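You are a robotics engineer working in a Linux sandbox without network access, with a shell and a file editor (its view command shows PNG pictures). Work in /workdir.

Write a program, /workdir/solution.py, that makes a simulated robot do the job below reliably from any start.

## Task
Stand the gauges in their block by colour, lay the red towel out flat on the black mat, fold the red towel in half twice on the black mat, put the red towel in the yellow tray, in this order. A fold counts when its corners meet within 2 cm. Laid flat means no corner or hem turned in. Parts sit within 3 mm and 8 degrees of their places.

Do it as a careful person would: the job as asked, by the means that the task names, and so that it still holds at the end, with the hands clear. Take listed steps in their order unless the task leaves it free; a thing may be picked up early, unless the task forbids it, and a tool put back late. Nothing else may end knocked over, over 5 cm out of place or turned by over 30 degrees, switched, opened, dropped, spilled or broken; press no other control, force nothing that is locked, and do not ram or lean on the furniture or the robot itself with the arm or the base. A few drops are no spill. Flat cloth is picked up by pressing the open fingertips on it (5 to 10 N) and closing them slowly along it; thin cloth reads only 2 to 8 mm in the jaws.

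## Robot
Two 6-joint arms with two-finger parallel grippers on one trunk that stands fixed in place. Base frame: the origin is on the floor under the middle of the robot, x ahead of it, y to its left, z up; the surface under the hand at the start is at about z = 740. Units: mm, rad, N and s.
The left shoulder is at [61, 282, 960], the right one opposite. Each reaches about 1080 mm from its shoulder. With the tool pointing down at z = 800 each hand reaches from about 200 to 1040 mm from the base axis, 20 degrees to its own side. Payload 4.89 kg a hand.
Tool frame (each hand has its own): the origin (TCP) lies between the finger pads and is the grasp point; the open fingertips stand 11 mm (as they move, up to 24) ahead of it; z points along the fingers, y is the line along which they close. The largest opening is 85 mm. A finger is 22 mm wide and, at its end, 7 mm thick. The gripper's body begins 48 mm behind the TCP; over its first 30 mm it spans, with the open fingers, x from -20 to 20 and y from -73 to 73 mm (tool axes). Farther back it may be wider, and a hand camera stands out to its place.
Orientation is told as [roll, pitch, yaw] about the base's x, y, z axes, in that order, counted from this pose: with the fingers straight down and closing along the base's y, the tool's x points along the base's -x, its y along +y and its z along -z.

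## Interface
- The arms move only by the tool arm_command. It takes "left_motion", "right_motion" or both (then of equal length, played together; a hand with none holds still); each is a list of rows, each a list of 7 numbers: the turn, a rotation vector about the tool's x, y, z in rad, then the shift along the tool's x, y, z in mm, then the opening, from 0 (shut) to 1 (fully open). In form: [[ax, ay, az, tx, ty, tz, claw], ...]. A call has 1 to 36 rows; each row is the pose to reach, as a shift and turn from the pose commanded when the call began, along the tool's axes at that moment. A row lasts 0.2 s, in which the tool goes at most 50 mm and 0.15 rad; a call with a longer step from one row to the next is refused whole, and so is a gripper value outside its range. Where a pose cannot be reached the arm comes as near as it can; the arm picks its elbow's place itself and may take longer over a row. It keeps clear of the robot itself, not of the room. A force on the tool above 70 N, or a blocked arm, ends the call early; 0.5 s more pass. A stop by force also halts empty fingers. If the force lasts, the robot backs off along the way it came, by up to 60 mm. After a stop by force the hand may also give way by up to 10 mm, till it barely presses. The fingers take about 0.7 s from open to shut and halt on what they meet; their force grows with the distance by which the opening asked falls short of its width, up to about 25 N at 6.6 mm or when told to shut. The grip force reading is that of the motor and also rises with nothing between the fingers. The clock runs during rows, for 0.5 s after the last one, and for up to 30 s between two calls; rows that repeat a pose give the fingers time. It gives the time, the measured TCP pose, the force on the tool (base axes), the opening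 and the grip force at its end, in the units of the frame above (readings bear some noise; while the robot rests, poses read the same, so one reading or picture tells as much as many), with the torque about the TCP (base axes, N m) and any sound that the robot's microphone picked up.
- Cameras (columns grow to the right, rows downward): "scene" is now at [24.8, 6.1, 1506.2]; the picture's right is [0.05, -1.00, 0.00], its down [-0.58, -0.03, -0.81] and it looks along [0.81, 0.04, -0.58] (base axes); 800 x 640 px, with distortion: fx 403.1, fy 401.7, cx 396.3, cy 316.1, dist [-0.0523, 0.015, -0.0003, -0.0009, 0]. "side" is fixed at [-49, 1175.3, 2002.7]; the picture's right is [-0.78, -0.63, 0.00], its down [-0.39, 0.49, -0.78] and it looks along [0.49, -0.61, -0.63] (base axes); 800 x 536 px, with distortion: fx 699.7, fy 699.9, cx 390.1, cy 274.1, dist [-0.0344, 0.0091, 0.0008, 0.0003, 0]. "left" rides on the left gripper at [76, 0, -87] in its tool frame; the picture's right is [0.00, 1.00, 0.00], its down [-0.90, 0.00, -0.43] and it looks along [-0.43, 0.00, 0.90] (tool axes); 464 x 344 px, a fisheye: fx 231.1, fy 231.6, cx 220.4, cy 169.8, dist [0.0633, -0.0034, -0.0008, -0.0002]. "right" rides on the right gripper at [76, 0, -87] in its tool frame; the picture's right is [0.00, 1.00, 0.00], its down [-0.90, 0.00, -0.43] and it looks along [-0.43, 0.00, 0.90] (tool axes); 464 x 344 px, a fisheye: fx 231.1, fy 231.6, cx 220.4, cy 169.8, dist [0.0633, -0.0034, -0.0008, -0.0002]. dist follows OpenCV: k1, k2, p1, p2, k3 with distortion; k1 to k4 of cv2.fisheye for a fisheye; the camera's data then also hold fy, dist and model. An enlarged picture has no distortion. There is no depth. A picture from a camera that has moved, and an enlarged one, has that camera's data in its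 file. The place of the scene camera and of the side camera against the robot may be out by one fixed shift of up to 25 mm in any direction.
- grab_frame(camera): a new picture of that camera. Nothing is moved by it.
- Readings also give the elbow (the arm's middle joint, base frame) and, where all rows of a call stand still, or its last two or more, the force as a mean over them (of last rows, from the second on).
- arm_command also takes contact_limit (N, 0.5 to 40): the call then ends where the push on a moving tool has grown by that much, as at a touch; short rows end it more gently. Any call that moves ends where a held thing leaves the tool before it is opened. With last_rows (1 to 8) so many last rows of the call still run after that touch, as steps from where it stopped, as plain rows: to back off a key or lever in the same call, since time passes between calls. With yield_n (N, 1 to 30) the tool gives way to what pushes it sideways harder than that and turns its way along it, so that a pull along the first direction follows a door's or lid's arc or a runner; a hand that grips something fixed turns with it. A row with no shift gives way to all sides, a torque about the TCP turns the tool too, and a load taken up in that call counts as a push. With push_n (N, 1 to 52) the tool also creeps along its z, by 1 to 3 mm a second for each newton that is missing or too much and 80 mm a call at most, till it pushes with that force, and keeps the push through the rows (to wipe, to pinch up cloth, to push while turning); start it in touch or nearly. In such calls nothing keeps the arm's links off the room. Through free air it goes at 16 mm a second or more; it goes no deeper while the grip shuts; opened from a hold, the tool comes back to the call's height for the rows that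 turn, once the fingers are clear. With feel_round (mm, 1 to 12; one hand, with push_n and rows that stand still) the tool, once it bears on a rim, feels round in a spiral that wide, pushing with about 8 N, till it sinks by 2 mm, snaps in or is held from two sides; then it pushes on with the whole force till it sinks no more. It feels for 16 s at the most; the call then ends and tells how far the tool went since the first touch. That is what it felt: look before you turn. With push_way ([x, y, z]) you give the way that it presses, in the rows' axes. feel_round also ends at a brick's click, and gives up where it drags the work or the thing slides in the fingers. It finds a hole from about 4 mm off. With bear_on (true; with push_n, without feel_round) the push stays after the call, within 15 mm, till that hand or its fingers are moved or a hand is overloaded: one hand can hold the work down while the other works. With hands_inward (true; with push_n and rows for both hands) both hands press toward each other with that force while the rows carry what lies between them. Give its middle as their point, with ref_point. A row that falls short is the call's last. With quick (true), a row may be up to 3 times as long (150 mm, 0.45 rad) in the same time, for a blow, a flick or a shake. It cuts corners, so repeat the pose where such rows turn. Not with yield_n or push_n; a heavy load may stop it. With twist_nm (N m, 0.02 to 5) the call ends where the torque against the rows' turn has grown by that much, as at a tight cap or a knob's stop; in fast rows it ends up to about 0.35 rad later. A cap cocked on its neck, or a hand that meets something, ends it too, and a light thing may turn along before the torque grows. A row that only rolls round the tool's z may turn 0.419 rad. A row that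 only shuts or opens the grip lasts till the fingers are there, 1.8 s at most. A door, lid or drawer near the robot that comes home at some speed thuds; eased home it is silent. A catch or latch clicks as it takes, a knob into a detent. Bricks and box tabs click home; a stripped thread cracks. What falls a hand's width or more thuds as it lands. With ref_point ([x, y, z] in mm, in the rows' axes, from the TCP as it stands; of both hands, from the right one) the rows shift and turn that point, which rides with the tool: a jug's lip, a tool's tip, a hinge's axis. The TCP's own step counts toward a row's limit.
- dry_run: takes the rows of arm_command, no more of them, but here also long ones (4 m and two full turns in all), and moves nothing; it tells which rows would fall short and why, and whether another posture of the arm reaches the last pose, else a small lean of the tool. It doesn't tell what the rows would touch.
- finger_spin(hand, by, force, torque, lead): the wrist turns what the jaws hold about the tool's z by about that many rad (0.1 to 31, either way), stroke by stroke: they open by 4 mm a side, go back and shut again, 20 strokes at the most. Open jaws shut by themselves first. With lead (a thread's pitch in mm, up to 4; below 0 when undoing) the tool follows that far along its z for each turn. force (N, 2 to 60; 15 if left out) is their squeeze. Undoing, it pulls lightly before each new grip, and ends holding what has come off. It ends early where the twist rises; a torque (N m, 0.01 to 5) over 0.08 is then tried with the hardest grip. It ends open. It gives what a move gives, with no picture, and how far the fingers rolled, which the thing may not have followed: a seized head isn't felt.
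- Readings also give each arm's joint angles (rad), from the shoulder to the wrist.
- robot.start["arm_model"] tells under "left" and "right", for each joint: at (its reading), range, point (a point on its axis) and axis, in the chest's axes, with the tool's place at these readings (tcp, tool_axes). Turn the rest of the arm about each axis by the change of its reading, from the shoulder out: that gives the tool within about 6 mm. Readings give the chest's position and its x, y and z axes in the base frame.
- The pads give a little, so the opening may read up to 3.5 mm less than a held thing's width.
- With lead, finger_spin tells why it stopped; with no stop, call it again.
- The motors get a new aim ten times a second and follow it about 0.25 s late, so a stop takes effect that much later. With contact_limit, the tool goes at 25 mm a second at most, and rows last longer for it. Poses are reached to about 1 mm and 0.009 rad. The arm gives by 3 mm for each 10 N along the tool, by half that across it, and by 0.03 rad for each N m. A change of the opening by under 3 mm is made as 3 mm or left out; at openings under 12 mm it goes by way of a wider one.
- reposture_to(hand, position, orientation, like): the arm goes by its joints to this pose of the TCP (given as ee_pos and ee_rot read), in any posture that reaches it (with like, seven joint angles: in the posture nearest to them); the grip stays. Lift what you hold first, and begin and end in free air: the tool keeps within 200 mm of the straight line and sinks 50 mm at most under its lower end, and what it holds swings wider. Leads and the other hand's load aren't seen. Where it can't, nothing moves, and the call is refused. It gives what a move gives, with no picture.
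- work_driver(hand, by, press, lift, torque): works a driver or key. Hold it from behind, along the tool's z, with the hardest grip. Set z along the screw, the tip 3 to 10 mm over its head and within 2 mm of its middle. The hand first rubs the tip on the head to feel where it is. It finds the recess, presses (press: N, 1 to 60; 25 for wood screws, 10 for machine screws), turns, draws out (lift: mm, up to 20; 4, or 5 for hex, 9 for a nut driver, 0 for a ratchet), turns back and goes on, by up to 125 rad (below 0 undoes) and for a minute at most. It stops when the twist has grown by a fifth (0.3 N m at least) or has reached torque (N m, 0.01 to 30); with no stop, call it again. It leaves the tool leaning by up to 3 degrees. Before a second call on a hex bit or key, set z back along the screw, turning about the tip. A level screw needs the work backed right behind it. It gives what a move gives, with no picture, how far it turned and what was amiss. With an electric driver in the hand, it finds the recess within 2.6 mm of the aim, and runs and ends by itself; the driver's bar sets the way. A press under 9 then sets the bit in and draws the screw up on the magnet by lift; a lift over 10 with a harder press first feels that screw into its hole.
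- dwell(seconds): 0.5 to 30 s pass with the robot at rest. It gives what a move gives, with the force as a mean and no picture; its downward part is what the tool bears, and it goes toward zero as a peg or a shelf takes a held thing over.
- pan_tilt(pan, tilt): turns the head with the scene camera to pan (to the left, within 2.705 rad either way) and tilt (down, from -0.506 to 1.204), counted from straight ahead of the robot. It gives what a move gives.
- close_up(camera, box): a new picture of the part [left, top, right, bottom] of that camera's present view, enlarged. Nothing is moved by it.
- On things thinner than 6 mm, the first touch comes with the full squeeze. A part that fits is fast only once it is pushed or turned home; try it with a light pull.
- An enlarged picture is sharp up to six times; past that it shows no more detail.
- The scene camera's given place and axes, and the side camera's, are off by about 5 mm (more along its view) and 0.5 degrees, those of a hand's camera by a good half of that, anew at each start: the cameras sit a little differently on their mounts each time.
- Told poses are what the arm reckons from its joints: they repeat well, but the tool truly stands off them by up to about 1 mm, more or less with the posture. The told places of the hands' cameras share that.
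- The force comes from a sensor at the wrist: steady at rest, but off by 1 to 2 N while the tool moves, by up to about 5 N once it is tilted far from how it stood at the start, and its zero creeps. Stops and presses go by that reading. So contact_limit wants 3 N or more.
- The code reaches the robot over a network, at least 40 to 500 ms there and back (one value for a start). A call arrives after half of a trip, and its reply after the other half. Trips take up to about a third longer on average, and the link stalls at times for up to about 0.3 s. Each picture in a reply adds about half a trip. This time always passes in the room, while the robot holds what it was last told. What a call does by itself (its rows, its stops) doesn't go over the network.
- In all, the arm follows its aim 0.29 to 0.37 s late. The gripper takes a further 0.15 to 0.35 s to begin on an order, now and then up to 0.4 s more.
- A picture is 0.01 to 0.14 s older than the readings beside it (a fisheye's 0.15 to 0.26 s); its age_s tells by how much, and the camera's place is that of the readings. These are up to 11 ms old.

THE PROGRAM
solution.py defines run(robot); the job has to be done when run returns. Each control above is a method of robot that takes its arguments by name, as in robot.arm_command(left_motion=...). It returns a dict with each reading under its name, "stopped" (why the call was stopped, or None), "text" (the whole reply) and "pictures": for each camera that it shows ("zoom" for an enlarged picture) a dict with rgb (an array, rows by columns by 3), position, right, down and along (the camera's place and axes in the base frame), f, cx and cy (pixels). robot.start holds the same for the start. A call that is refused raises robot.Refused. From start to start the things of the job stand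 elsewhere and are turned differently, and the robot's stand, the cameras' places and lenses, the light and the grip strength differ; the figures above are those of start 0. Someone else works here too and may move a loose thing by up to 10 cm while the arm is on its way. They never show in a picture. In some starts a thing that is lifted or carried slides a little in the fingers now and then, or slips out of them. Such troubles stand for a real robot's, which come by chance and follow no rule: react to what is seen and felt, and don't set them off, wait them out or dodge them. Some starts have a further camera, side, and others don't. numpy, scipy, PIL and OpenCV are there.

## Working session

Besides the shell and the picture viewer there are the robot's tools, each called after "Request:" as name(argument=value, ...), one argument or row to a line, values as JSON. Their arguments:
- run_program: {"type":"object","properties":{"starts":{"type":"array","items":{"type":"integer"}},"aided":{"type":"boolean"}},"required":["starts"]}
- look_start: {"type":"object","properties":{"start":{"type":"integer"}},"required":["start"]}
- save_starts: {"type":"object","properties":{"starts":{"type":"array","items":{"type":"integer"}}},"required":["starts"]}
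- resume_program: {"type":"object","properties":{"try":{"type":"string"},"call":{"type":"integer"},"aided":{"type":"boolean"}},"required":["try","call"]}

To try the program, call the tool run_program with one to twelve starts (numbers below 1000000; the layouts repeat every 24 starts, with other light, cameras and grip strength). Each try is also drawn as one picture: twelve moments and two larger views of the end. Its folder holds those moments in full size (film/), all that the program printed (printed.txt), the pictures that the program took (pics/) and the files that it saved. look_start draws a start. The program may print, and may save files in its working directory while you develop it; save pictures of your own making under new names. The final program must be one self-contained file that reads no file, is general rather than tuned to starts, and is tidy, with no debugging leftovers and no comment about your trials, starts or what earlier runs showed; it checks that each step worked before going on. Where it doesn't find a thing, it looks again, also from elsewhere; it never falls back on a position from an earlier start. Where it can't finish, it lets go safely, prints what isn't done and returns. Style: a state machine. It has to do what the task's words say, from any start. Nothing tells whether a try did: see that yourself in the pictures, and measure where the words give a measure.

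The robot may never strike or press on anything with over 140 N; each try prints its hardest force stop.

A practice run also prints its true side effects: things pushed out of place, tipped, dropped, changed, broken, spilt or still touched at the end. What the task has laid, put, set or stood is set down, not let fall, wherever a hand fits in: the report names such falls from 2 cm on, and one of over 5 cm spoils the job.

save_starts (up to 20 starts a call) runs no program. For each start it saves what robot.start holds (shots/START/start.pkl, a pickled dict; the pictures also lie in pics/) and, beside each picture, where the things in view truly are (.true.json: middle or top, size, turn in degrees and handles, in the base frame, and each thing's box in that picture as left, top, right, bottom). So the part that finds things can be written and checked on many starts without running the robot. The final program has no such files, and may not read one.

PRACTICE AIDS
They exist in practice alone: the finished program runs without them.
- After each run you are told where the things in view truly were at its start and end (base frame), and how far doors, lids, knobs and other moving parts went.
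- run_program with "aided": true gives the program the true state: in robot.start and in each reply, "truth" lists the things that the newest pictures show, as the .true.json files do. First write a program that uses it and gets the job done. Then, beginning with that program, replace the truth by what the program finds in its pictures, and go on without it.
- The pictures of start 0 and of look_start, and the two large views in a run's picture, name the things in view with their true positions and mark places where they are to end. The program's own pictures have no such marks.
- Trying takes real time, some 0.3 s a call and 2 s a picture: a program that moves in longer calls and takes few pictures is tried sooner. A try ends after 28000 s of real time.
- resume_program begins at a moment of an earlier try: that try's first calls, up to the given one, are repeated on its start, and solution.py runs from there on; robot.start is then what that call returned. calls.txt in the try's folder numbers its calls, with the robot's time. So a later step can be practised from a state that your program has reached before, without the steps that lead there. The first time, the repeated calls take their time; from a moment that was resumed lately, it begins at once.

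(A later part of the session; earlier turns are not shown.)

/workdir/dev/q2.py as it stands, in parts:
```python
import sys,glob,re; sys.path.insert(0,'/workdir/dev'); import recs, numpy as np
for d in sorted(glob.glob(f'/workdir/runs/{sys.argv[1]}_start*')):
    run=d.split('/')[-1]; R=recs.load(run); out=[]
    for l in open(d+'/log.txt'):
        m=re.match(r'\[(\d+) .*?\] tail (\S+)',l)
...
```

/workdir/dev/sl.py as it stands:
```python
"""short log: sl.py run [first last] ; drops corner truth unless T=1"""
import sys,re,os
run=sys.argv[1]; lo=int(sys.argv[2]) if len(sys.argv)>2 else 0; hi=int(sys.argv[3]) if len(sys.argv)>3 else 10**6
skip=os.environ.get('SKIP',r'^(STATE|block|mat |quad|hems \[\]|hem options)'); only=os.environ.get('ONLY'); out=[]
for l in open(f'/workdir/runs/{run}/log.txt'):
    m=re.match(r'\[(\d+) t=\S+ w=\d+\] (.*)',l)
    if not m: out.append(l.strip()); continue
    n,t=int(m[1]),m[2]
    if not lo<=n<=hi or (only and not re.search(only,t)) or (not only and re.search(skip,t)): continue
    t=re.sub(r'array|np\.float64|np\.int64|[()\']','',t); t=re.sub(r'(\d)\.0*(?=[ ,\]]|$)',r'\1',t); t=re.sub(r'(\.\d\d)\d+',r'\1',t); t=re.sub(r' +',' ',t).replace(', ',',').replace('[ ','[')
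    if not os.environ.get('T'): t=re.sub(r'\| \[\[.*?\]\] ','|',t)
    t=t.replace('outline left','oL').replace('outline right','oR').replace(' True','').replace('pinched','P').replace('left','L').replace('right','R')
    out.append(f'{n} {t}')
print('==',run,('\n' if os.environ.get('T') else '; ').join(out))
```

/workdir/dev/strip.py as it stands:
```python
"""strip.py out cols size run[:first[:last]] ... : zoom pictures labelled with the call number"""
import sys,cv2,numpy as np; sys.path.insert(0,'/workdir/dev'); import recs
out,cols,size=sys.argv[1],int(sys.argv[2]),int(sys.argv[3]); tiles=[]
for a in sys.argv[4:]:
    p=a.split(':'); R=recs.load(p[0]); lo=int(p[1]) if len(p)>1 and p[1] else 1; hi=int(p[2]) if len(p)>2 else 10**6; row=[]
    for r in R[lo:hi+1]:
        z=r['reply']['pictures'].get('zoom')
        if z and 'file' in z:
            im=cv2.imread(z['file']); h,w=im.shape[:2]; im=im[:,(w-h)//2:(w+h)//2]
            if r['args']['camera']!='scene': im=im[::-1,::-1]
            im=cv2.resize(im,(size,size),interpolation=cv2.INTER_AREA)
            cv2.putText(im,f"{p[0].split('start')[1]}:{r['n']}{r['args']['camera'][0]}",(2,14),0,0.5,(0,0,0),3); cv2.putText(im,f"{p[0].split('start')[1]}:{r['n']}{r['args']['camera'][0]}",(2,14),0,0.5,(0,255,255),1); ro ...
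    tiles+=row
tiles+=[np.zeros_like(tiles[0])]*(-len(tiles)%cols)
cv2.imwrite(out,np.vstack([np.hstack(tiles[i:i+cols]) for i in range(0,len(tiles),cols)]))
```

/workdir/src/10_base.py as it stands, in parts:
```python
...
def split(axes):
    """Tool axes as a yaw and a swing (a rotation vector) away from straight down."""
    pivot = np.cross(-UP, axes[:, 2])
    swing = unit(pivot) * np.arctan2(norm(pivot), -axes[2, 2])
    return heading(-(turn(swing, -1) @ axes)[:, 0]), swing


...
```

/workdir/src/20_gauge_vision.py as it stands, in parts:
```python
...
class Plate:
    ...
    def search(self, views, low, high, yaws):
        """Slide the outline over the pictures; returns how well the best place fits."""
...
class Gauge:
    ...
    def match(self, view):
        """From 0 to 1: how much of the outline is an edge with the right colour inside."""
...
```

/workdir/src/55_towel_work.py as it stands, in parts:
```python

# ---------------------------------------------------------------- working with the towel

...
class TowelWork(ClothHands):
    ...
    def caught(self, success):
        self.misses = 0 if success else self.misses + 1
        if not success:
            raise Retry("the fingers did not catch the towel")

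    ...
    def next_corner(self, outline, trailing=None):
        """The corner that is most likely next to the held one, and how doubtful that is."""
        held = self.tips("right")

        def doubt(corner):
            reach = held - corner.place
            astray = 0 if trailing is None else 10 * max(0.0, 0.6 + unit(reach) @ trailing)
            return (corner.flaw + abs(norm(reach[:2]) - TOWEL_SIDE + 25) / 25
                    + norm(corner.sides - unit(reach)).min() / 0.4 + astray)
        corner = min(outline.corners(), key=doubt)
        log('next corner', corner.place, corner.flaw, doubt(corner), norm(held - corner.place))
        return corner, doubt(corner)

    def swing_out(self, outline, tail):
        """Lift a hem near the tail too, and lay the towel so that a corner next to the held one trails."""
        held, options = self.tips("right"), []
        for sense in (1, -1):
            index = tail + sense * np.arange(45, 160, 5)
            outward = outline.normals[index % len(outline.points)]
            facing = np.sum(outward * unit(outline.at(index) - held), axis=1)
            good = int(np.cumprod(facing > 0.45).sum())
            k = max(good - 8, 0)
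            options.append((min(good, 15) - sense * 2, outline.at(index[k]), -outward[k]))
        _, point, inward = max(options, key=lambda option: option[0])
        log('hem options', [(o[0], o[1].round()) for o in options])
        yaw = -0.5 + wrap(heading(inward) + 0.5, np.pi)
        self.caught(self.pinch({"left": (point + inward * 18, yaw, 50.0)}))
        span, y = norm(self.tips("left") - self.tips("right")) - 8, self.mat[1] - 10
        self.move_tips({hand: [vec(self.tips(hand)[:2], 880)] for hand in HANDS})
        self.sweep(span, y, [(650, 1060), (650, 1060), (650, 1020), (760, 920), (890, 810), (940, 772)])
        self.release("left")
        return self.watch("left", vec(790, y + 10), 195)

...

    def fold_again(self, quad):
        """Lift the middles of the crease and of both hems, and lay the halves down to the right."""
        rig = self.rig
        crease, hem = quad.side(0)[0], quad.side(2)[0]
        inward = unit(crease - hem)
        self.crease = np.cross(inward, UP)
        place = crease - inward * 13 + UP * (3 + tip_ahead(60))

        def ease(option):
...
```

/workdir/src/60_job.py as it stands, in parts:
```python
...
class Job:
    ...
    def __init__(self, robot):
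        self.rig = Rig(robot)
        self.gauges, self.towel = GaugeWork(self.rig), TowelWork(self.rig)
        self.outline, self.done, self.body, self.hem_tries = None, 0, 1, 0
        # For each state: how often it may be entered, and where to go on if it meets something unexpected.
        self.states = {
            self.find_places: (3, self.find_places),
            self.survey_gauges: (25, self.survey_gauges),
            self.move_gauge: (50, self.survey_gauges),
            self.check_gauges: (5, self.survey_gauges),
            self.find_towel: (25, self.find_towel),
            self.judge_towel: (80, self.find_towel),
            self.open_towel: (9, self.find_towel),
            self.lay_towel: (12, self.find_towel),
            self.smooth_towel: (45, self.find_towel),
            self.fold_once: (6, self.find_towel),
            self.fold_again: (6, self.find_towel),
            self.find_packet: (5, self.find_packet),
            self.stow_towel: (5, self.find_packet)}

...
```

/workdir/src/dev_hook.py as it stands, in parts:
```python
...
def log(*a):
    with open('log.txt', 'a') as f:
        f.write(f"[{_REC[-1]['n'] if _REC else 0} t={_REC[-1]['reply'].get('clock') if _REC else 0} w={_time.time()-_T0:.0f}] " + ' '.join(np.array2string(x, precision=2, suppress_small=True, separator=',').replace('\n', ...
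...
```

Request:
run_program(
  starts=[29,30,31,33,34,36,39,41,43,44,45,47],
  aided=true,
)

```text
start 29: the program ran to its end; ended at 516 s after 164 calls; force stops 0; side effects: none; picture: runs/031_start29/film.png
truly, at the start (base frame, mm): red pin gauge middle [668.0, 370.0, 750.0], turned -73.0 degrees; orange pin gauge middle [832.0, 219.0, 770.0], turned 59.0 degrees; yellow pin gauge middle [712.0, 274.0, 770.0], turned 71.0 degrees; green pin gauge middle [833.0, 441.0, 770.0], turned -51.0 degrees; blue pin gauge middle [639.0, 425.0, 770.0], turned -133.0 degrees; black pin gauge middle [807.0, 320.0, 774.0], turned -90.0 degrees; red towel middle [724.0, -401.0, 760.0], its own corners [[721.0, -420.0, 741.0], [760.0, -488.0, 754.0], [755.0, -486.0, 775.0], [663.0, -297.0, 741.0]], 24% lying open; black mat top [850.0, -20.0, 742.0], turned -90.0 degrees; towel tray top [1055.0, -417.0, 744.0], turned -98.0 degrees; grey drip stand middle [780.0, 320.0, 752.0], turned -90.0 degrees
truly, at the end (base frame, mm): red pin gauge middle [668.0, 370.0, 750.0], turned -73.0 degrees; orange pin gauge middle [832.0, 219.0, 770.0], turned 59.0 degrees; yellow pin gauge middle [712.0, 274.0, 770.0], turned 71.0 degrees; green pin gauge middle [833.0, 441.0, 770.0], turned -51.0 degrees; blue pin gauge middle [639.0, 425.0, 770.0], turned -133.0 degrees; black pin gauge middle [807.0, 320.0, 774.0], turned -90.0 degrees; red towel middle [817.0, -7.0, 743.0], its own corners [[673.0, 172.0, 743.0], [637.0, -152.0, 744.0], [964.0, -186.0, 743.0], [977.0, 123.0, 743.0]], 100% lying open; black mat top [850.0, -20.0, 742.0], turned -90.0 degrees; towel tray top [1055.0, -417.0, 744.0], turned -98.0 degrees

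start 30: the program ran to its end; ended at 499 s after 160 calls; force stops 0; side effects: none; picture: runs/031_start30/film.png
truly, at the start (base frame, mm): red pin gauge middle [644.0, 337.0, 750.0], turned -4.0 degrees; orange pin gauge middle [826.0, 259.0, 751.0], turned 174.0 degrees; yellow pin gauge middle [666.0, 270.0, 770.0], turned 126.0 degrees; green pin gauge middle [645.0, 486.0, 770.0], turned 142.0 degrees; blue pin gauge middle [704.0, 450.0, 770.0], turned 120.0 degrees; black pin gauge middle [807.0, 370.0, 774.0], turned -90.0 degrees; red towel middle [741.0, -336.0, 760.0], its own corners [[731.0, -364.0, 741.0], [734.0, -412.0, 766.0], [739.0, -415.0, 766.0], [700.0, -224.0, 741.0]], 23% lying open; black mat top [850.0, 30.0, 742.0], turned -90.0 degrees; towel tray top [1080.0, -365.0, 744.0], turned -84.0 degrees; grey drip stand middle [780.0, 370.0, 752.0], turned -90.0 degrees
truly, at the end (base frame, mm): red pin gauge middle [644.0, 337.0, 750.0], turned -4.0 degrees; orange pin gauge middle [826.0, 259.0, 751.0], turned 174.0 degrees; yellow pin gauge middle [666.0, 270.0, 770.0], turned 126.0 degrees; green pin gauge middle [645.0, 486.0, 770.0], turned 142.0 degrees; blue pin gauge middle [704.0, 450.0, 770.0], turned 120.0 degrees; black pin gauge middle [807.0, 370.0, 774.0], turned -90.0 degrees; red towel middle [676.0, 76.0, 749.0], its own corners [[733.0, 234.0, 743.0], [681.0, 129.0, 751.0], [641.0, -136.0, 769.0], [811.0, 114.0, 753.0]], 46% lying open; black mat top [850.0, 30.0, 742.0], turned -90.0 degrees; towel tray top [1080.0, -365.0, 744.0], turned -84.0 degrees

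start 31: the program ran to its end; ended at 575 s after 162 calls; force stops 0; side effects: none; picture: runs/031_start31/film.png
truly, at the start (base frame, mm): red pin gauge middle [711.0, 364.0, 750.0], turned 174.0 degrees; orange pin gauge middle [839.0, 288.0, 770.0], turned 34.0 degrees; yellow pin gauge middle [774.0, 264.0, 770.0], turned -54.0 degrees; green pin gauge middle [895.0, 516.0, 770.0], turned 132.0 degrees; blue pin gauge middle [852.0, 533.0, 770.0], turned -100.0 degrees; black pin gauge middle [853.0, 439.0, 770.0], turned 87.0 degrees; red towel middle [723.0, -347.0, 758.0], its own corners [[727.0, -388.0, 744.0], [746.0, -439.0, 763.0], [731.0, -414.0, 763.0], [697.0, -238.0, 741.0]], 28% lying open; black mat top [850.0, 30.0, 742.0], turned -90.0 degrees; towel tray top [1066.0, -339.0, 744.0], turned -85.0 degrees
truly, at the end (base frame, mm): red pin gauge middle [711.0, 364.0, 750.0], turned 174.0 degrees; orange pin gauge middle [839.0, 288.0, 770.0], turned 34.0 degrees; yellow pin gauge middle [774.0, 264.0, 770.0], turned -54.0 degrees; green pin gauge middle [895.0, 516.0, 770.0], turned 132.0 degrees; blue pin gauge middle [852.0, 533.0, 770.0], turned -100.0 degrees; black pin gauge middle [853.0, 439.0, 770.0], turned 87.0 degrees; red towel middle [715.0, 38.0, 751.0], its own corners [[643.0, 122.0, 743.0], [629.0, -82.0, 756.0], [633.0, 176.0, 743.0], [912.0, 112.0, 764.0]], 45% lying open; black mat top [850.0, 30.0, 742.0], turned -90.0 degrees; towel tray top [1066.0, -339.0, 744.0], turned -85.0 degrees

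start 33: the program ran to its end; ended at 644 s after 182 calls; force stops 0; side effects: none; picture: runs/031_start33/film.png
truly, at the start (base frame, mm): red pin gauge middle [688.0, 299.0, 750.0], turned 177.0 degrees; orange pin gauge middle [807.0, 320.0, 774.0], turned -90.0 degrees; yellow pin gauge middle [660.0, 367.0, 770.0], turned 19.0 degrees; green pin gauge middle [873.0, 491.0, 770.0], turned -67.0 degrees; blue pin gauge middle [674.0, 483.0, 770.0], turned -50.0 degrees; black pin gauge middle [807.0, 370.0, 774.0], turned -90.0 degrees; red towel middle [734.0, -344.0, 759.0], its own corners [[728.0, -379.0, 741.0], [733.0, -431.0, 768.0], [730.0, -417.0, 774.0], [733.0, -235.0, 741.0]], 25% lying open; black mat top [850.0, 30.0, 742.0], turned -90.0 degrees; towel tray top [1017.0, -335.0, 744.0], turned -93.0 degrees; grey drip stand middle [780.0, 370.0, 752.0], turned -90.0 degrees
truly, at the end (base frame, mm): red pin gauge middle [688.0, 299.0, 750.0], turned 177.0 degrees; orange pin gauge middle [807.0, 320.0, 774.0], turned -90.0 degrees; yellow pin gauge middle [660.0, 367.0, 770.0], turned 19.0 degrees; green pin gauge middle [873.0, 491.0, 770.0], turned -67.0 degrees; blue pin gauge middle [674.0, 483.0, 770.0], turned -50.0 degrees; black pin gauge middle [807.0, 370.0, 774.0], turned -90.0 degrees; red towel middle [791.0, 36.0, 748.0], its own corners [[670.0, -112.0, 743.0], [894.0, -114.0, 751.0], [950.0, 176.0, 749.0], [638.0, 182.0, 743.0]], 82% lying open; black mat top [850.0, 30.0, 742.0], turned -90.0 degrees; towel tray top [1017.0, -335.0, 744.0], turned -93.0 degrees

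start 34: the program ran to its end; ended at 578 s after 183 calls; force stops 0; side effects: none; picture: runs/031_start34/film.png
truly, at the start (base frame, mm): red pin gauge middle [706.0, 391.0, 750.0], turned 174.0 degrees; orange pin gauge middle [749.0, 270.0, 770.0], turned 48.0 degrees; yellow pin gauge middle [659.0, 340.0, 770.0], turned 119.0 degrees; green pin gauge middle [842.0, 487.0, 770.0], turned -33.0 degrees; blue pin gauge middle [654.0, 406.0, 770.0], turned -48.0 degrees; black pin gauge middle [807.0, 370.0, 774.0], turned -90.0 degrees; red towel middle [736.0, -334.0, 760.0], its own corners [[733.0, -362.0, 741.0], [733.0, -417.0, 755.0], [739.0, -423.0, 752.0], [707.0, -216.0, 741.0]], 23% lying open; black mat top [850.0, 30.0, 742.0], turned -90.0 degrees; towel tray top [1054.0, -338.0, 744.0], turned -86.0 degrees; grey drip stand middle [780.0, 370.0, 752.0], turned -90.0 degrees
truly, at the end (base frame, mm): red pin gauge middle [706.0, 391.0, 750.0], turned 174.0 degrees; orange pin gauge middle [749.0, 270.0, 770.0], turned 48.0 degrees; yellow pin gauge middle [659.0, 340.0, 770.0], turned 119.0 degrees; green pin gauge middle [842.0, 487.0, 770.0], turned -33.0 degrees; blue pin gauge middle [654.0, 406.0, 770.0], turned -48.0 degrees; black pin gauge middle [807.0, 370.0, 774.0], turned -90.0 degrees; red towel middle [1076.0, -341.0, 748.0], its own corners [[999.0, -423.0, 745.0], [996.0, -422.0, 746.0], [1000.0, -417.0, 749.0], [1016.0, -419.0, 745.0]], 27% lying open; black mat top [850.0, 30.0, 742.0], turned -90.0 degrees; towel tray top [1054.0, -338.0, 744.0], turned -86.0 degrees; yellow tray middle [1054.0, -338.0, 755.0], turned -86.0 degrees

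start 36: the program ran to its end; ended at 781 s after 255 calls; force stops 0; side effects: none; picture: runs/031_start36/film.png
truly, at the start (base frame, mm): red pin gauge middle [720.0, 352.0, 750.0], turned -171.0 degrees; orange pin gauge middle [835.0, 232.0, 770.0], turned -93.0 degrees; yellow pin gauge middle [740.0, 226.0, 770.0], turned 31.0 degrees; green pin gauge middle [889.0, 414.0, 770.0], turned 106.0 degrees; blue pin gauge middle [641.0, 282.0, 770.0], turned 36.0 degrees; black pin gauge middle [844.0, 316.0, 770.0], turned -160.0 degrees; red towel middle [731.0, -421.0, 760.0], its own corners [[736.0, -445.0, 741.0], [773.0, -498.0, 754.0], [716.0, -472.0, 770.0], [645.0, -348.0, 741.0]], 22% lying open; black mat top [850.0, -20.0, 742.0], turned -90.0 degrees; towel tray top [1034.0, -405.0, 744.0], turned -86.0 degrees; grey drip stand middle [780.0, 320.0, 752.0], turned -90.0 degrees; yellow tray middle [1034.0, -405.0, 755.0], turned -86.0 degrees
truly, at the end (base frame, mm): red pin gauge middle [720.0, 352.0, 750.0], turned -171.0 degrees; orange pin gauge middle [835.0, 232.0, 770.0], turned -93.0 degrees; yellow pin gauge middle [740.0, 226.0, 770.0], turned 31.0 degrees; green pin gauge middle [889.0, 414.0, 770.0], turned 106.0 degrees; blue pin gauge middle [641.0, 282.0, 770.0], turned 36.0 degrees; black pin gauge middle [844.0, 316.0, 770.0], turned -160.0 degrees; red towel middle [1046.0, -414.0, 750.0], its own corners [[965.0, -489.0, 746.0], [966.0, -489.0, 757.0], [965.0, -487.0, 758.0], [983.0, -486.0, 745.0]], 26% lying open; black mat top [850.0, -20.0, 742.0], turned -90.0 degrees; towel tray top [1034.0, -405.0, 744.0], turned -86.0 degrees; yellow tray middle [1034.0, -405.0, 755.0], turned -86.0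 degrees

start 39: the program ran to its end; ended at 732 s after 238 calls; force stops 0; side effects: none; picture: runs/031_start39/film.png
truly, at the start (base frame, mm): red pin gauge middle [695.0, 390.0, 750.0], turned -10.0 degrees; orange pin gauge middle [794.0, 289.0, 774.0], turned 66.0 degrees; yellow pin gauge middle [656.0, 305.0, 770.0], turned 142.0 degrees; green pin gauge middle [845.0, 394.0, 770.0], turned -7.0 degrees; blue pin gauge middle [666.0, 487.0, 770.0], turned -97.0 degrees; black pin gauge middle [807.0, 370.0, 774.0], turned -90.0 degrees; red towel middle [736.0, -324.0, 759.0], its own corners [[728.0, -344.0, 741.0], [739.0, -409.0, 754.0], [745.0, -402.0, 757.0], [690.0, -201.0, 741.0]], 25% lying open; black mat top [850.0, 30.0, 742.0], turned -90.0 degrees; towel tray top [1032.0, -359.0, 744.0], turned -93.0 degrees; grey drip stand middle [780.0, 370.0, 752.0], turned -90.0 degrees
truly, at the end (base frame, mm): red pin gauge middle [695.0, 390.0, 750.0], turned -10.0 degrees; orange pin gauge middle [794.0, 289.0, 774.0], turned 66.0 degrees; yellow pin gauge middle [656.0, 305.0, 770.0], turned 142.0 degrees; green pin gauge middle [845.0, 394.0, 770.0], turned -7.0 degrees; blue pin gauge middle [666.0, 487.0, 770.0], turned -97.0 degrees; black pin gauge middle [807.0, 370.0, 774.0], turned -90.0 degrees; red towel middle [1047.0, -360.0, 748.0], its own corners [[958.0, -423.0, 753.0], [966.0, -417.0, 746.0], [950.0, -405.0, 745.0], [950.0, -418.0, 756.0]], 27% lying open; black mat top [850.0, 30.0, 742.0], turned -90.0 degrees; towel tray top [1032.0, -359.0, 744.0], turned -93.0 degrees; yellow tray middle [1032.0, -359.0, 755.0], turned -93.0 degrees

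start 41: the program ran to its end; ended at 658 s after 180 calls; force stops 0; side effects: none; picture: runs/031_start41/film.png
truly, at the start (base frame, mm): red pin gauge middle [672.0, 420.0, 750.0], turned -118.0 degrees; orange pin gauge middle [803.0, 279.0, 770.0], turned 3.0 degrees; yellow pin gauge middle [654.0, 304.0, 770.0], turned 25.0 degrees; green pin gauge middle [851.0, 451.0, 770.0], turned -49.0 degrees; blue pin gauge middle [864.0, 501.0, 770.0], turned -54.0 degrees; black pin gauge middle [849.0, 375.0, 767.0], turned 81.0 degrees; red towel middle [741.0, -337.0, 757.0], its own corners [[732.0, -360.0, 741.0], [742.0, -421.0, 760.0], [743.0, -411.0, 761.0], [688.0, -219.0, 741.0]], 26% lying open; black mat top [850.0, 30.0, 742.0], turned -90.0 degrees; towel tray top [1082.0, -358.0, 744.0], turned -73.0 degrees; grey drip stand middle [780.0, 370.0, 752.0], turned -90.0 degrees
truly, at the end (base frame, mm): red pin gauge middle [672.0, 420.0, 750.0], turned -118.0 degrees; orange pin gauge middle [803.0, 279.0, 770.0], turned 3.0 degrees; yellow pin gauge middle [654.0, 304.0, 770.0], turned 25.0 degrees; green pin gauge middle [851.0, 451.0, 770.0], turned -49.0 degrees; blue pin gauge middle [864.0, 501.0, 770.0], turned -54.0 degrees; black pin gauge middle [849.0, 375.0, 767.0], turned 81.0 degrees; red towel middle [798.0, 7.0, 745.0], its own corners [[940.0, 183.0, 743.0], [625.0, 143.0, 743.0], [666.0, -120.0, 743.0], [977.0, -140.0, 743.0]], 96% lying open; black mat top [850.0, 30.0, 742.0], turned -90.0 degrees; towel tray top [1082.0, -358.0, 744.0], turned -73.0 degrees; grey drip stand middle [780.0, 370.0, 752.0], turned -90.0 degrees

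start 43: the program ran to its end; ended at 666 s after 193 calls; force stops 0; side effects: none; picture: runs/031_start43/film.png
truly, at the start (base frame, mm): red pin gauge middle [661.0, 396.0, 750.0], turned -28.0 degrees; orange pin gauge middle [759.0, 321.0, 770.0], turned 68.0 degrees; yellow pin gauge middle [699.0, 333.0, 770.0], turned 28.0 degrees; green pin gauge middle [822.0, 554.0, 770.0], turned -19.0 degrees; blue pin gauge middle [696.0, 460.0, 770.0], turned -178.0 degrees; black pin gauge middle [807.0, 420.0, 774.0], turned -90.0 degrees; red towel middle [715.0, -297.0, 759.0], its own corners [[717.0, -323.0, 741.0], [747.0, -388.0, 755.0], [733.0, -385.0, 758.0], [677.0, -176.0, 741.0]], 25% lying open; black mat top [850.0, 80.0, 742.0], turned -90.0 degrees; towel tray top [1018.0, -332.0, 744.0], turned -87.0 degrees; grey drip stand middle [780.0, 420.0, 752.0], turned -90.0 degrees
truly, at the end (base frame, mm): red pin gauge middle [661.0, 396.0, 750.0], turned -28.0 degrees; orange pin gauge middle [759.0, 321.0, 770.0], turned 68.0 degrees; yellow pin gauge middle [699.0, 333.0, 770.0], turned 28.0 degrees; green pin gauge middle [822.0, 554.0, 770.0], turned -19.0 degrees; blue pin gauge middle [696.0, 460.0, 770.0], turned -178.0 degrees; black pin gauge middle [807.0, 420.0, 774.0], turned -90.0 degrees; red towel middle [851.0, 97.0, 744.0], its own corners [[1021.0, 249.0, 743.0], [997.0, -55.0, 743.0], [683.0, -63.0, 743.0], [699.0, 253.0, 760.0]], 99% lying open; black mat top [850.0, 80.0, 742.0], turned -90.0 degrees; towel tray top [1018.0, -332.0, 744.0], turned -87.0 degrees

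start 44: the program ran to its end; ended at 617 s after 184 calls; force stops 0; side effects: none; picture: runs/031_start44/film.png
truly, at the start (base frame, mm): red pin gauge middle [685.0, 406.0, 750.0], turned 40.0 degrees; orange pin gauge middle [808.0, 280.0, 770.0], turned -73.0 degrees; yellow pin gauge middle [699.0, 308.0, 770.0], turned -113.0 degrees; green pin gauge middle [851.0, 431.0, 770.0], turned 24.0 degrees; blue pin gauge middle [644.0, 463.0, 770.0], turned -42.0 degrees; black pin gauge middle [807.0, 370.0, 774.0], turned -90.0 degrees; red towel middle [730.0, -376.0, 759.0], its own corners [[724.0, -391.0, 741.0], [742.0, -457.0, 755.0], [747.0, -462.0, 751.0], [676.0, -271.0, 741.0]], 23% lying open; black mat top [850.0, 30.0, 742.0], turned -90.0 degrees; towel tray top [1047.0, -327.0, 744.0], turned -82.0 degrees; grey drip stand middle [780.0, 370.0, 752.0], turned -90.0 degrees
truly, at the end (base frame, mm): red pin gauge middle [685.0, 406.0, 750.0], turned 40.0 degrees; orange pin gauge middle [808.0, 280.0, 770.0], turned -73.0 degrees; yellow pin gauge middle [699.0, 308.0, 770.0], turned -113.0 degrees; green pin gauge middle [851.0, 431.0, 770.0], turned 24.0 degrees; blue pin gauge middle [644.0, 463.0, 770.0], turned -42.0 degrees; black pin gauge middle [807.0, 370.0, 774.0], turned -90.0 degrees; red towel middle [1069.0, -337.0, 751.0], its own corners [[992.0, -422.0, 745.0], [990.0, -417.0, 746.0], [1002.0, -422.0, 746.0], [1013.0, -388.0, 745.0]], 26% lying open; black mat top [850.0, 30.0, 742.0], turned -90.0 degrees; towel tray top [1047.0, -327.0, 744.0], turned -82.0 degrees; yellow tray middle [1047.0, -327.0, 755.0], turned -82.0 degrees

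start 45: the program ran to its end; ended at 620 s after 191 calls; force stops 0; side effects: none; picture: runs/031_start45/film.png
truly, at the start (base frame, mm): red pin gauge middle [689.0, 347.0, 751.0], turned -85.0 degrees; orange pin gauge middle [822.0, 216.0, 770.0], turned 70.0 degrees; yellow pin gauge middle [762.0, 220.0, 770.0], turned -48.0 degrees; green pin gauge middle [792.0, 383.0, 774.0], turned -79.0 degrees; blue pin gauge middle [654.0, 301.0, 770.0], turned 25.0 degrees; black pin gauge middle [833.0, 385.0, 751.0], turned 168.0 degrees; red towel middle [718.0, -393.0, 759.0], its own corners [[713.0, -412.0, 741.0], [721.0, -473.0, 747.0], [734.0, -501.0, 741.0], [696.0, -283.0, 741.0]], 21% lying open; black mat top [850.0, -20.0, 742.0], turned -90.0 degrees; towel tray top [1015.0, -412.0, 744.0], turned -101.0 degrees; grey drip stand middle [775.0, 328.0, 752.0], turned -79.0 degrees
truly, at the end (base frame, mm): red pin gauge middle [689.0, 347.0, 751.0], turned -85.0 degrees; orange pin gauge middle [822.0, 216.0, 770.0], turned 70.0 degrees; yellow pin gauge middle [762.0, 220.0, 770.0], turned -48.0 degrees; green pin gauge middle [792.0, 383.0, 774.0], turned -79.0 degrees; blue pin gauge middle [654.0, 301.0, 770.0], turned 25.0 degrees; black pin gauge middle [833.0, 385.0, 751.0], turned 168.0 degrees; red towel middle [810.0, -16.0, 744.0], its own corners [[992.0, -159.0, 743.0], [667.0, -184.0, 743.0], [641.0, 136.0, 743.0], [953.0, 143.0, 760.0]], 96% lying open; black mat top [850.0, -20.0, 742.0], turned -90.0 degrees; towel tray top [1015.0, -412.0, 744.0], turned -101.0 degrees; grey drip stand middle [775.0, 328.0, 752.0], turned -79.0 degrees

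start 47: the program ran to its end; ended at 763 s after 223 calls; force stops 0; side effects: none; picture: runs/031_start47/film.png
truly, at the start (base frame, mm): red pin gauge middle [697.0, 430.0, 750.0], turned -162.0 degrees; orange pin gauge middle [807.0, 320.0, 774.0], turned -90.0 degrees; yellow pin gauge middle [662.0, 305.0, 770.0], turned 8.0 degrees; green pin gauge middle [846.0, 481.0, 770.0], turned 123.0 degrees; blue pin gauge middle [788.0, 509.0, 770.0], turned -142.0 degrees; black pin gauge middle [844.0, 373.0, 770.0], turned -134.0 degrees; red towel middle [705.0, -336.0, 758.0], its own corners [[702.0, -371.0, 741.0], [709.0, -428.0, 752.0], [688.0, -401.0, 765.0], [666.0, -216.0, 741.0]], 25% lying open; black mat top [850.0, 30.0, 742.0], turned -90.0 degrees; towel tray top [1059.0, -357.0, 744.0], turned -102.0 degrees; grey drip stand middle [780.0, 370.0, 752.0], turned -90.0 degrees
truly, at the end (base frame, mm): red pin gauge middle [697.0, 430.0, 750.0], turned -162.0 degrees; orange pin gauge middle [807.0, 320.0, 774.0], turned -90.0 degrees; yellow pin gauge middle [662.0, 305.0, 770.0], turned 8.0 degrees; green pin gauge middle [846.0, 481.0, 770.0], turned 123.0 degrees; blue pin gauge middle [788.0, 509.0, 770.0], turned -142.0 degrees; black pin gauge middle [844.0, 373.0, 770.0], turned -134.0 degrees; red towel middle [753.0, 17.0, 748.0], its own corners [[688.0, 110.0, 748.0], [668.0, 74.0, 754.0], [667.0, 81.0, 755.0], [682.0, 81.0, 743.0]], 27% lying open; black mat top [850.0, 30.0, 742.0], turned -90.0 degrees; towel tray top [1059.0, -357.0, 744.0], turned -102.0 degrees; grey drip stand middle [780.0, 370.0, 752.0], turned -90.0 degrees
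```

```bash
cd /workdir; cat > dev/brief.py <<'E'
"""brief.py run : one line per start with the key events"""
import sys,glob,re
for d in sorted(glob.glob(f'/workdir/runs/{sys.argv[1]}_start*')):
    out=[]; state=''; prev=''
    for l in open(d+'/log.txt'):
        m=re.match(r'\[(\d+) t=\S+ w=(\d+)\] (.*)',l)
        if not m: out.append(l.strip()[:100]); continue
        n,w,t=m.groups()
        if t.startswith('STATE'): state=t[6:]
        elif t.startswith('tail'): out.append('T'+t.split()[1][:3])
        elif t.startswith('hem options'): out.append('SW')
        elif t.startswith('next corner') and prev.startswith('outline') and out[-1]=='SW': out[-1]+='%.1f/%.0f'%tuple(map(float,t.split()[-2:]))
        elif t.startswith('hems [('): out.append('HEM'+re.findall(r'(-?1)\)',t)[0] if 0 else 'HEM')
        elif t.startswith('outline') and state in('lay_towel','smooth_towel') and 'True' in t: out.append(f"{n}:{state[0].upper()}={t.split()[2]}")
        elif t.startswith('RETRY'): out.append(f"{n}:!"+t[6:].replace('the fingers did not catch','miss').replace('the towel','')[:30].strip())
        elif t.startswith('pinched') and state=='fold_again': out.append('w'+'/'.join(re.findall(r'\), ([\d.]+)\)',t)))
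        elif t.startswith('scooped'): out.append('sc'+t.split()[1][:4])
        elif re.match('once|twice|stowed|at rim|in tray',t):
            e=re.search(r'ERR\d=(\d+)',t); out.append(f"{n}:{t.split(' ERR')[0].upper()[:6]}={e[1] if e else '?'}")
        elif re.match('FAILED|CYCLE|carry',t): out.append(t[:40])
        prev=t
    print(d.split('start')[1],f'[{w}s]',' '.join(out))
E
python3 dev/brief.py 031
```

```text
29 [1914s] T378 T366 T312 SW3.6/240 77:L=0.78 T416 SW3.9/276 108:L=0.91 114:S=0.97 120:S=0.98 126:S=0.99 HEM 140:L=0.88 146:S=1.00 152:S=1.00 158:S=1.01 164:S=1.01
30 [2096s] T408 SW7.9/243 54:L=0.80 T394 T338 T351 SW3.3/256 107:L=0.60 T341 T386 T380 SW8.1/254 160:L=0.46
31 [2332s] T311 T415 56:L=0.79 T381 T351 T386 SW8.8/256 109:L=0.76 T362 T368 T352 SW3.0/272 162:L=0.46
33 [2540s] T289 T363 T397 SW4.4/228 76:L=0.68 T343 T397 T403 SW5.7/342 129:L=0.21 T377 T354 T405 SW7.3/251 182:L=0.85
34 [1978s] T401 SW1.3/305 54:L=0.91 60:S=1.01 70:ONCE=50 HEM 84:L=0.92 90:S=0.96 96:S=1.01 106:ONCE=42 HEM 120:L=0.91 126:S=0.96 132:S=1.01 142:ONCE=6 w2.0/3.5 159:TWICE=24 164:TWICE=24 sc3.10 172:AT RIM=20 174:IN TRA=20 179:STOWED=20 CYCLE DONE
36 [2840s] T378 T400 SW1.6/303 65:L=0.89 71:S=0.98 77:S=1.00 87:ONCE=7 w2.3/2.3 104:TWICE=24 109:TWICE=24 sc3.60 117:AT RIM=12 119:IN TRA=10 124:STOWED=11 CYCLE DONE T323 T399 T407 SW1.4/291 180:L=0.89 186:S=0.96 192:S=1.00 198:S=1.00 204:S=1.01 214:ONCE=22 w2.0/2.6 231:TWICE=41 236:TWICE=41 sc2.60 244:AT RIM=38 246:IN TRA=22 251:STOWED=22 CYCLE DONE
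39 [2622s] T400 SW2.3/290 54:L=0.91 60:S=0.95 66:S=1.00 76:ONCE=4 w7.3/5.3 93:TWICE=45 98:TWICE=45 sc3.30 106:AT RIM=18 108:IN TRA=18 113:STOWED=19 CYCLE DONE T201 T326 T403 SW1.5/306 169:L=0.90 175:S=0.94 181:S=0.97 187:S=1.00 197:ONCE=7 w2.0/3.5 214:TWICE=26 219:TWICE=26 sc3.30 227:AT RIM=21 229:IN TRA=21 234:STOWED=21 CYCLE DONE
41 [2436s] T387 T400 T409 SW6.3/277 76:L=0.89 82:S=0.90 88:S=0.96 94:S=0.99 104:ONCE=9 w2.0/1.6 121:TWICE=62 T187 T336 T341 SW3.0/253 174:L=0.87 180:S=0.96
43 [2646s] T360 T383 T371 SW6.6/237 77:L=0.43 T406 SW2.1/276 116:L=0.47 T251 T398 T391 SW8.1/264 169:L=0.84 175:S=0.96 181:S=0.98 187:S=1.01 193:S=0.99
44 [2248s] T402 SW1.2/303 54:L=0.91 60:S=0.95 66:S=1.02 76:ONCE=6 w2.1/0.0 83:!miss T415 SW1.4/311 121:L=0.90 127:S=1.01 133:S=1.01 143:ONCE=5 w7.6/2.3 160:TWICE=90 165:TWICE=90 sc3.20 173:AT RIM=43 175:IN TRA=39 180:STOWED=40 CYCLE DONE
45 [2461s] T199 T331 T314 SW7.9/249 76:L=0.72 HEM 90:L=0.92 98:S=1.01 108:ONCE=10 w2.0/3.6 125:TWICE=53 T195 T419 SW2.1/319 167:L=0.87 173:S=0.91 179:S=0.94 185:S=0.96 191:S=0.96
47 [2661s] T383 T403 SW3.2/261 65:L=0.77 T399 T399 T415 SW5.9/254 119:L=0.71 T383 T399 T410 SW3.5/293 172:L=0.91 178:S=0.96 184:S=1.01 190:S=1.02 196:S=1.02 206:ONCE=18 w7.9/3.3 223:TWICE=42
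```

```bash
cd /workdir; for s in 34 36 39 41 44 45 47; do T=1 ONLY='^(once|hanging|laid|twice|at rim|stowed|pinched.*right.*)' python3 dev/sl.py 031_start$s | grep -A4 'once' | grep -v '^--' | sed 's/\[\[[0-9]*,-\?[0-9]*\],.*\]\] len/len/; s/\[\[-\?[0-9.]*,-\?[0-9.]*,-\?[0-9.]*\],\[-\?[0-9.]* \?,-\?[0-9.]* \?,-\?[0-9.]* \?\]\]$//' | sed "s/^/$s: /" | grep -v ' P \[L,\[[67]' | cut -c1-170; done
```

```text
34: 70 once ERR1=50 len [330,169,346,192] gap [2,6,21,1] bulge 16.69
34: 99 P [L,[850,186,754],2.3,R,[831,-99,755],2.3] | [[958,-135,743],[996,191,744],[707,215,743],[684,-112,743]] 0.89
34: 106 once ERR1=42 len [330,169,343,188] gap [3,6,16,1] bulge 13.49
34: 135 P [L,[843,180,755],2.3,R,[835,-102,755],2.3] | [[982,-128,744],[984,200,744],[697,203,743],[690,-123,743]] 0.9
34: 142 once ERR1=6 len [331,169,331,170] gap [2,6,5,1] bulge 5.44
34: 149 P [L,[828,34,756],2,R,[693,34,754],3.5] | [[660,-95,743],[671,174,743],[676,173,745],[665,-88,745]] 0.44
34: 152 hanging | [[668,28,780],[671,28,777],[688,41,781],[690,22,786]] 0.09 [[0 ,-0.2,0.2],[0.7,-1.7,-0.8]]
34: 154 laid | [[673,91,744],[671,100,744],[681,98,746],[680,78,743]] 0.25
34: 159 twice ERR2=24 len [173,165,174,171] gap [1,2,7,2] bulge 5.68 0.27
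36: 87 once ERR1=7 len [331,172,329,167] gap [3,8,3,2] bulge 6.15
36: 94 P [L,[828,-19,754],2.3,R,[697,-16,753],2.3] | [[683,114,745],[673,-137,747],[668,-143,748],[678,115,743]] 0.42
36: 97 hanging | [[689,-3,789],[686,-31,796],[685,-42,784],[675,-9,788]] 0.09 
36: 99 laid | [[684,71,747],[685,47,743],[686,69,743],[672,67,743]] 0.24
36: 104 twice ERR2=24 len [171,170,172,169] gap [2,4,10,7] bulge 8.22 0.27
36: 214 once ERR1=22 len [334,169,331,170] gap [2,2,8,1] bulge 7.96
36: 221 P [L,[834,-19,754],2,R,[697,-15,754],2.6] | [[664,-143,745],[678,115,749],[678,117,750],[675,-128,763]] 0.43
36: 224 hanging | [[667,-37,786],[679,6,793],[679,7,792],[677,-53,804]] 0.11 
36: 226 laid | [[672,68,743],[672,68,751],[675,74,750],[694,38,743]] 0.24
36: 231 twice ERR2=41 len [172,166,167,176] gap [4,5,11,8] bulge 7.65 0.27
39: 76 once ERR1=4 len [329,168,332,166] gap [3,5,4,1] bulge 3.57
39: 83 P [L,[824,33,756],7.3,R,[692,32,751],5.3] | [[660,-95,743],[674,174,747],[678,172,747],[666,-93,745]] 0.44
39: 86 hanging | [[667,35,786],[665,39,783],[676,53,796],[679,13,796]] 0.1 [[0 ,0 ,-0.5],[0.9,0.4,0.1]]
39: 88 laid | [[674,90,743],[670,97,750],[676,88,746],[680,55,743]] 0.25
39: 93 twice ERR2=45 len [169,165,179,172] gap [3,2,10,0] bulge 6.86 0.27
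39: 197 once ERR1=7 len [333,172,330,170] gap [2,8,3,2] bulge 5.77
39: 204 P [L,[829,30,755],2,R,[692,28,751],3.5] | [[687,170,748],[685,-113,745],[683,-118,743],[683,174,750]] 0.46
39: 207 hanging | [[689,40,786],[690,16,789],[694,14,778],[689,32,779]] 0.1 
39: 209 laid | [[681,94,749],[686,73,743],[696,97,743],[678,97,749]] 0.25
39: 214 twice ERR2=26 len [174,175,173,161] gap [9,3,6,5] bulge 7.47 0.27
41: 104 once ERR1=9 len [333,171,330,171] gap [1,4,6,1] bulge 6.01
41: 111 P [L,[829,30,755],2,R,[695,32,753],1.6] | [[666,-99,746],[673,162,743],[675,158,745],[668,-83,745]] 0.43
41: 114 hanging | [[700,13,750],[679,32,786],[684,41,804],[731,-2,772]] 0.11 
41: 116 laid | [[704,119,743],[674,85,743],[671,73,744],[729,93,743]] 0.26
41: 121 twice ERR2=62 len [175,201,188,174] gap [18,37,6,26] bulge 26.01 0.28
44: 76 once ERR1=6 len [332,169,331,171] gap [2,4,4,2] bulge 4.01
44: 83 P [L,[832,27,757],2.1,R,[696,28,753],0] | [[673,-111,743],[682,173,743],[685,170,745],[675,-105,745]] 0.45
44: 94 P [R,[708,-98,756],2.3] | [[673,-111,743],[682,173,743],[685,170,745],[695,-106,745]] 0.44
44: 136 P [L,[854,174,755],2.3,R,[859,-110,754],2.3] | [[1003,-130,743],[983,184,760],[708,191,743],[713,-134,743]] 0.92
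44: 143 once ERR1=5 len [334,171,330,169] gap [2,6,4,2] bulge 5
44: 150 P [L,[831,31,755],7.6,R,[693,30,753],2.3] | [[677,-114,743],[683,175,743],[681,169,743],[680,-104,745]] 0.45
44: 153 hanging | [[674,19,773],[687,29,778],[684,42,789],[695,-4,799]] 0.1 [[-0.7,0.2,-1 ],[1.5,0.9,-1.7]]
44: 155 laid | [[673,90,743],[679,100,743],[677,94,744],[714,18,745]] 0.25
44: 160 twice ERR2=90 len [168,168,176,171] gap [4,7,9,6] bulge 7.13 0.27
45: 108 once ERR1=10 len [332,170,335,168] gap [2,7,4,2] bulge 4.16
45: 115 P [L,[829,-20,755],2,R,[693,-25,755],3.6] | [[678,-164,752],[671,102,744],[672,113,743],[676,-163,743]] 0.44
45: 118 hanging | [[677,-78,804],[692,-12,800],[684,-1,776],[672,-39,800]] 0.13 [[-0.6,0 ,0.7],[0.4,0.3,-0.4]]
45: 120 laid | [[683,24,743],[679,61,745],[674,76,743],[668,30,754]] 0.25
45: 125 twice ERR2=53 len [163,176,186,164] gap [2,14,6,2] bulge 11.94 0.27
47: 206 once ERR1=18 len [333,170,333,170] gap [1,5,7,1] bulge 5.32
47: 213 P [L,[826,30,755],7.9,R,[688,30,754],3.3] | [[690,-132,743],[675,155,752],[675,157,754],[687,-110,753]] 0.45
47: 216 hanging | [[692,44,760],[673,46,797],[676,44,793],[685,19,785]] 0.08 
47: 218 laid | [[688,109,749],[669,74,754],[667,81,756],[682,81,743]] 0.25
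47: 223 twice ERR2=42 len [165,181,195,171] gap [6,26,11,7] bulge 20.70 0.28
```

```bash
cd /workdir; python3 dev/strip.py dev/v.png 10 190 031_start34:142:159 031_start36:87:104 031_start36:214:231 031_start39:76:93 031_start39:197:214 031_start41:104:121 031_start44:143:160 031_start45:108:125 031_start47:206:223
```

```text
(no output)
```

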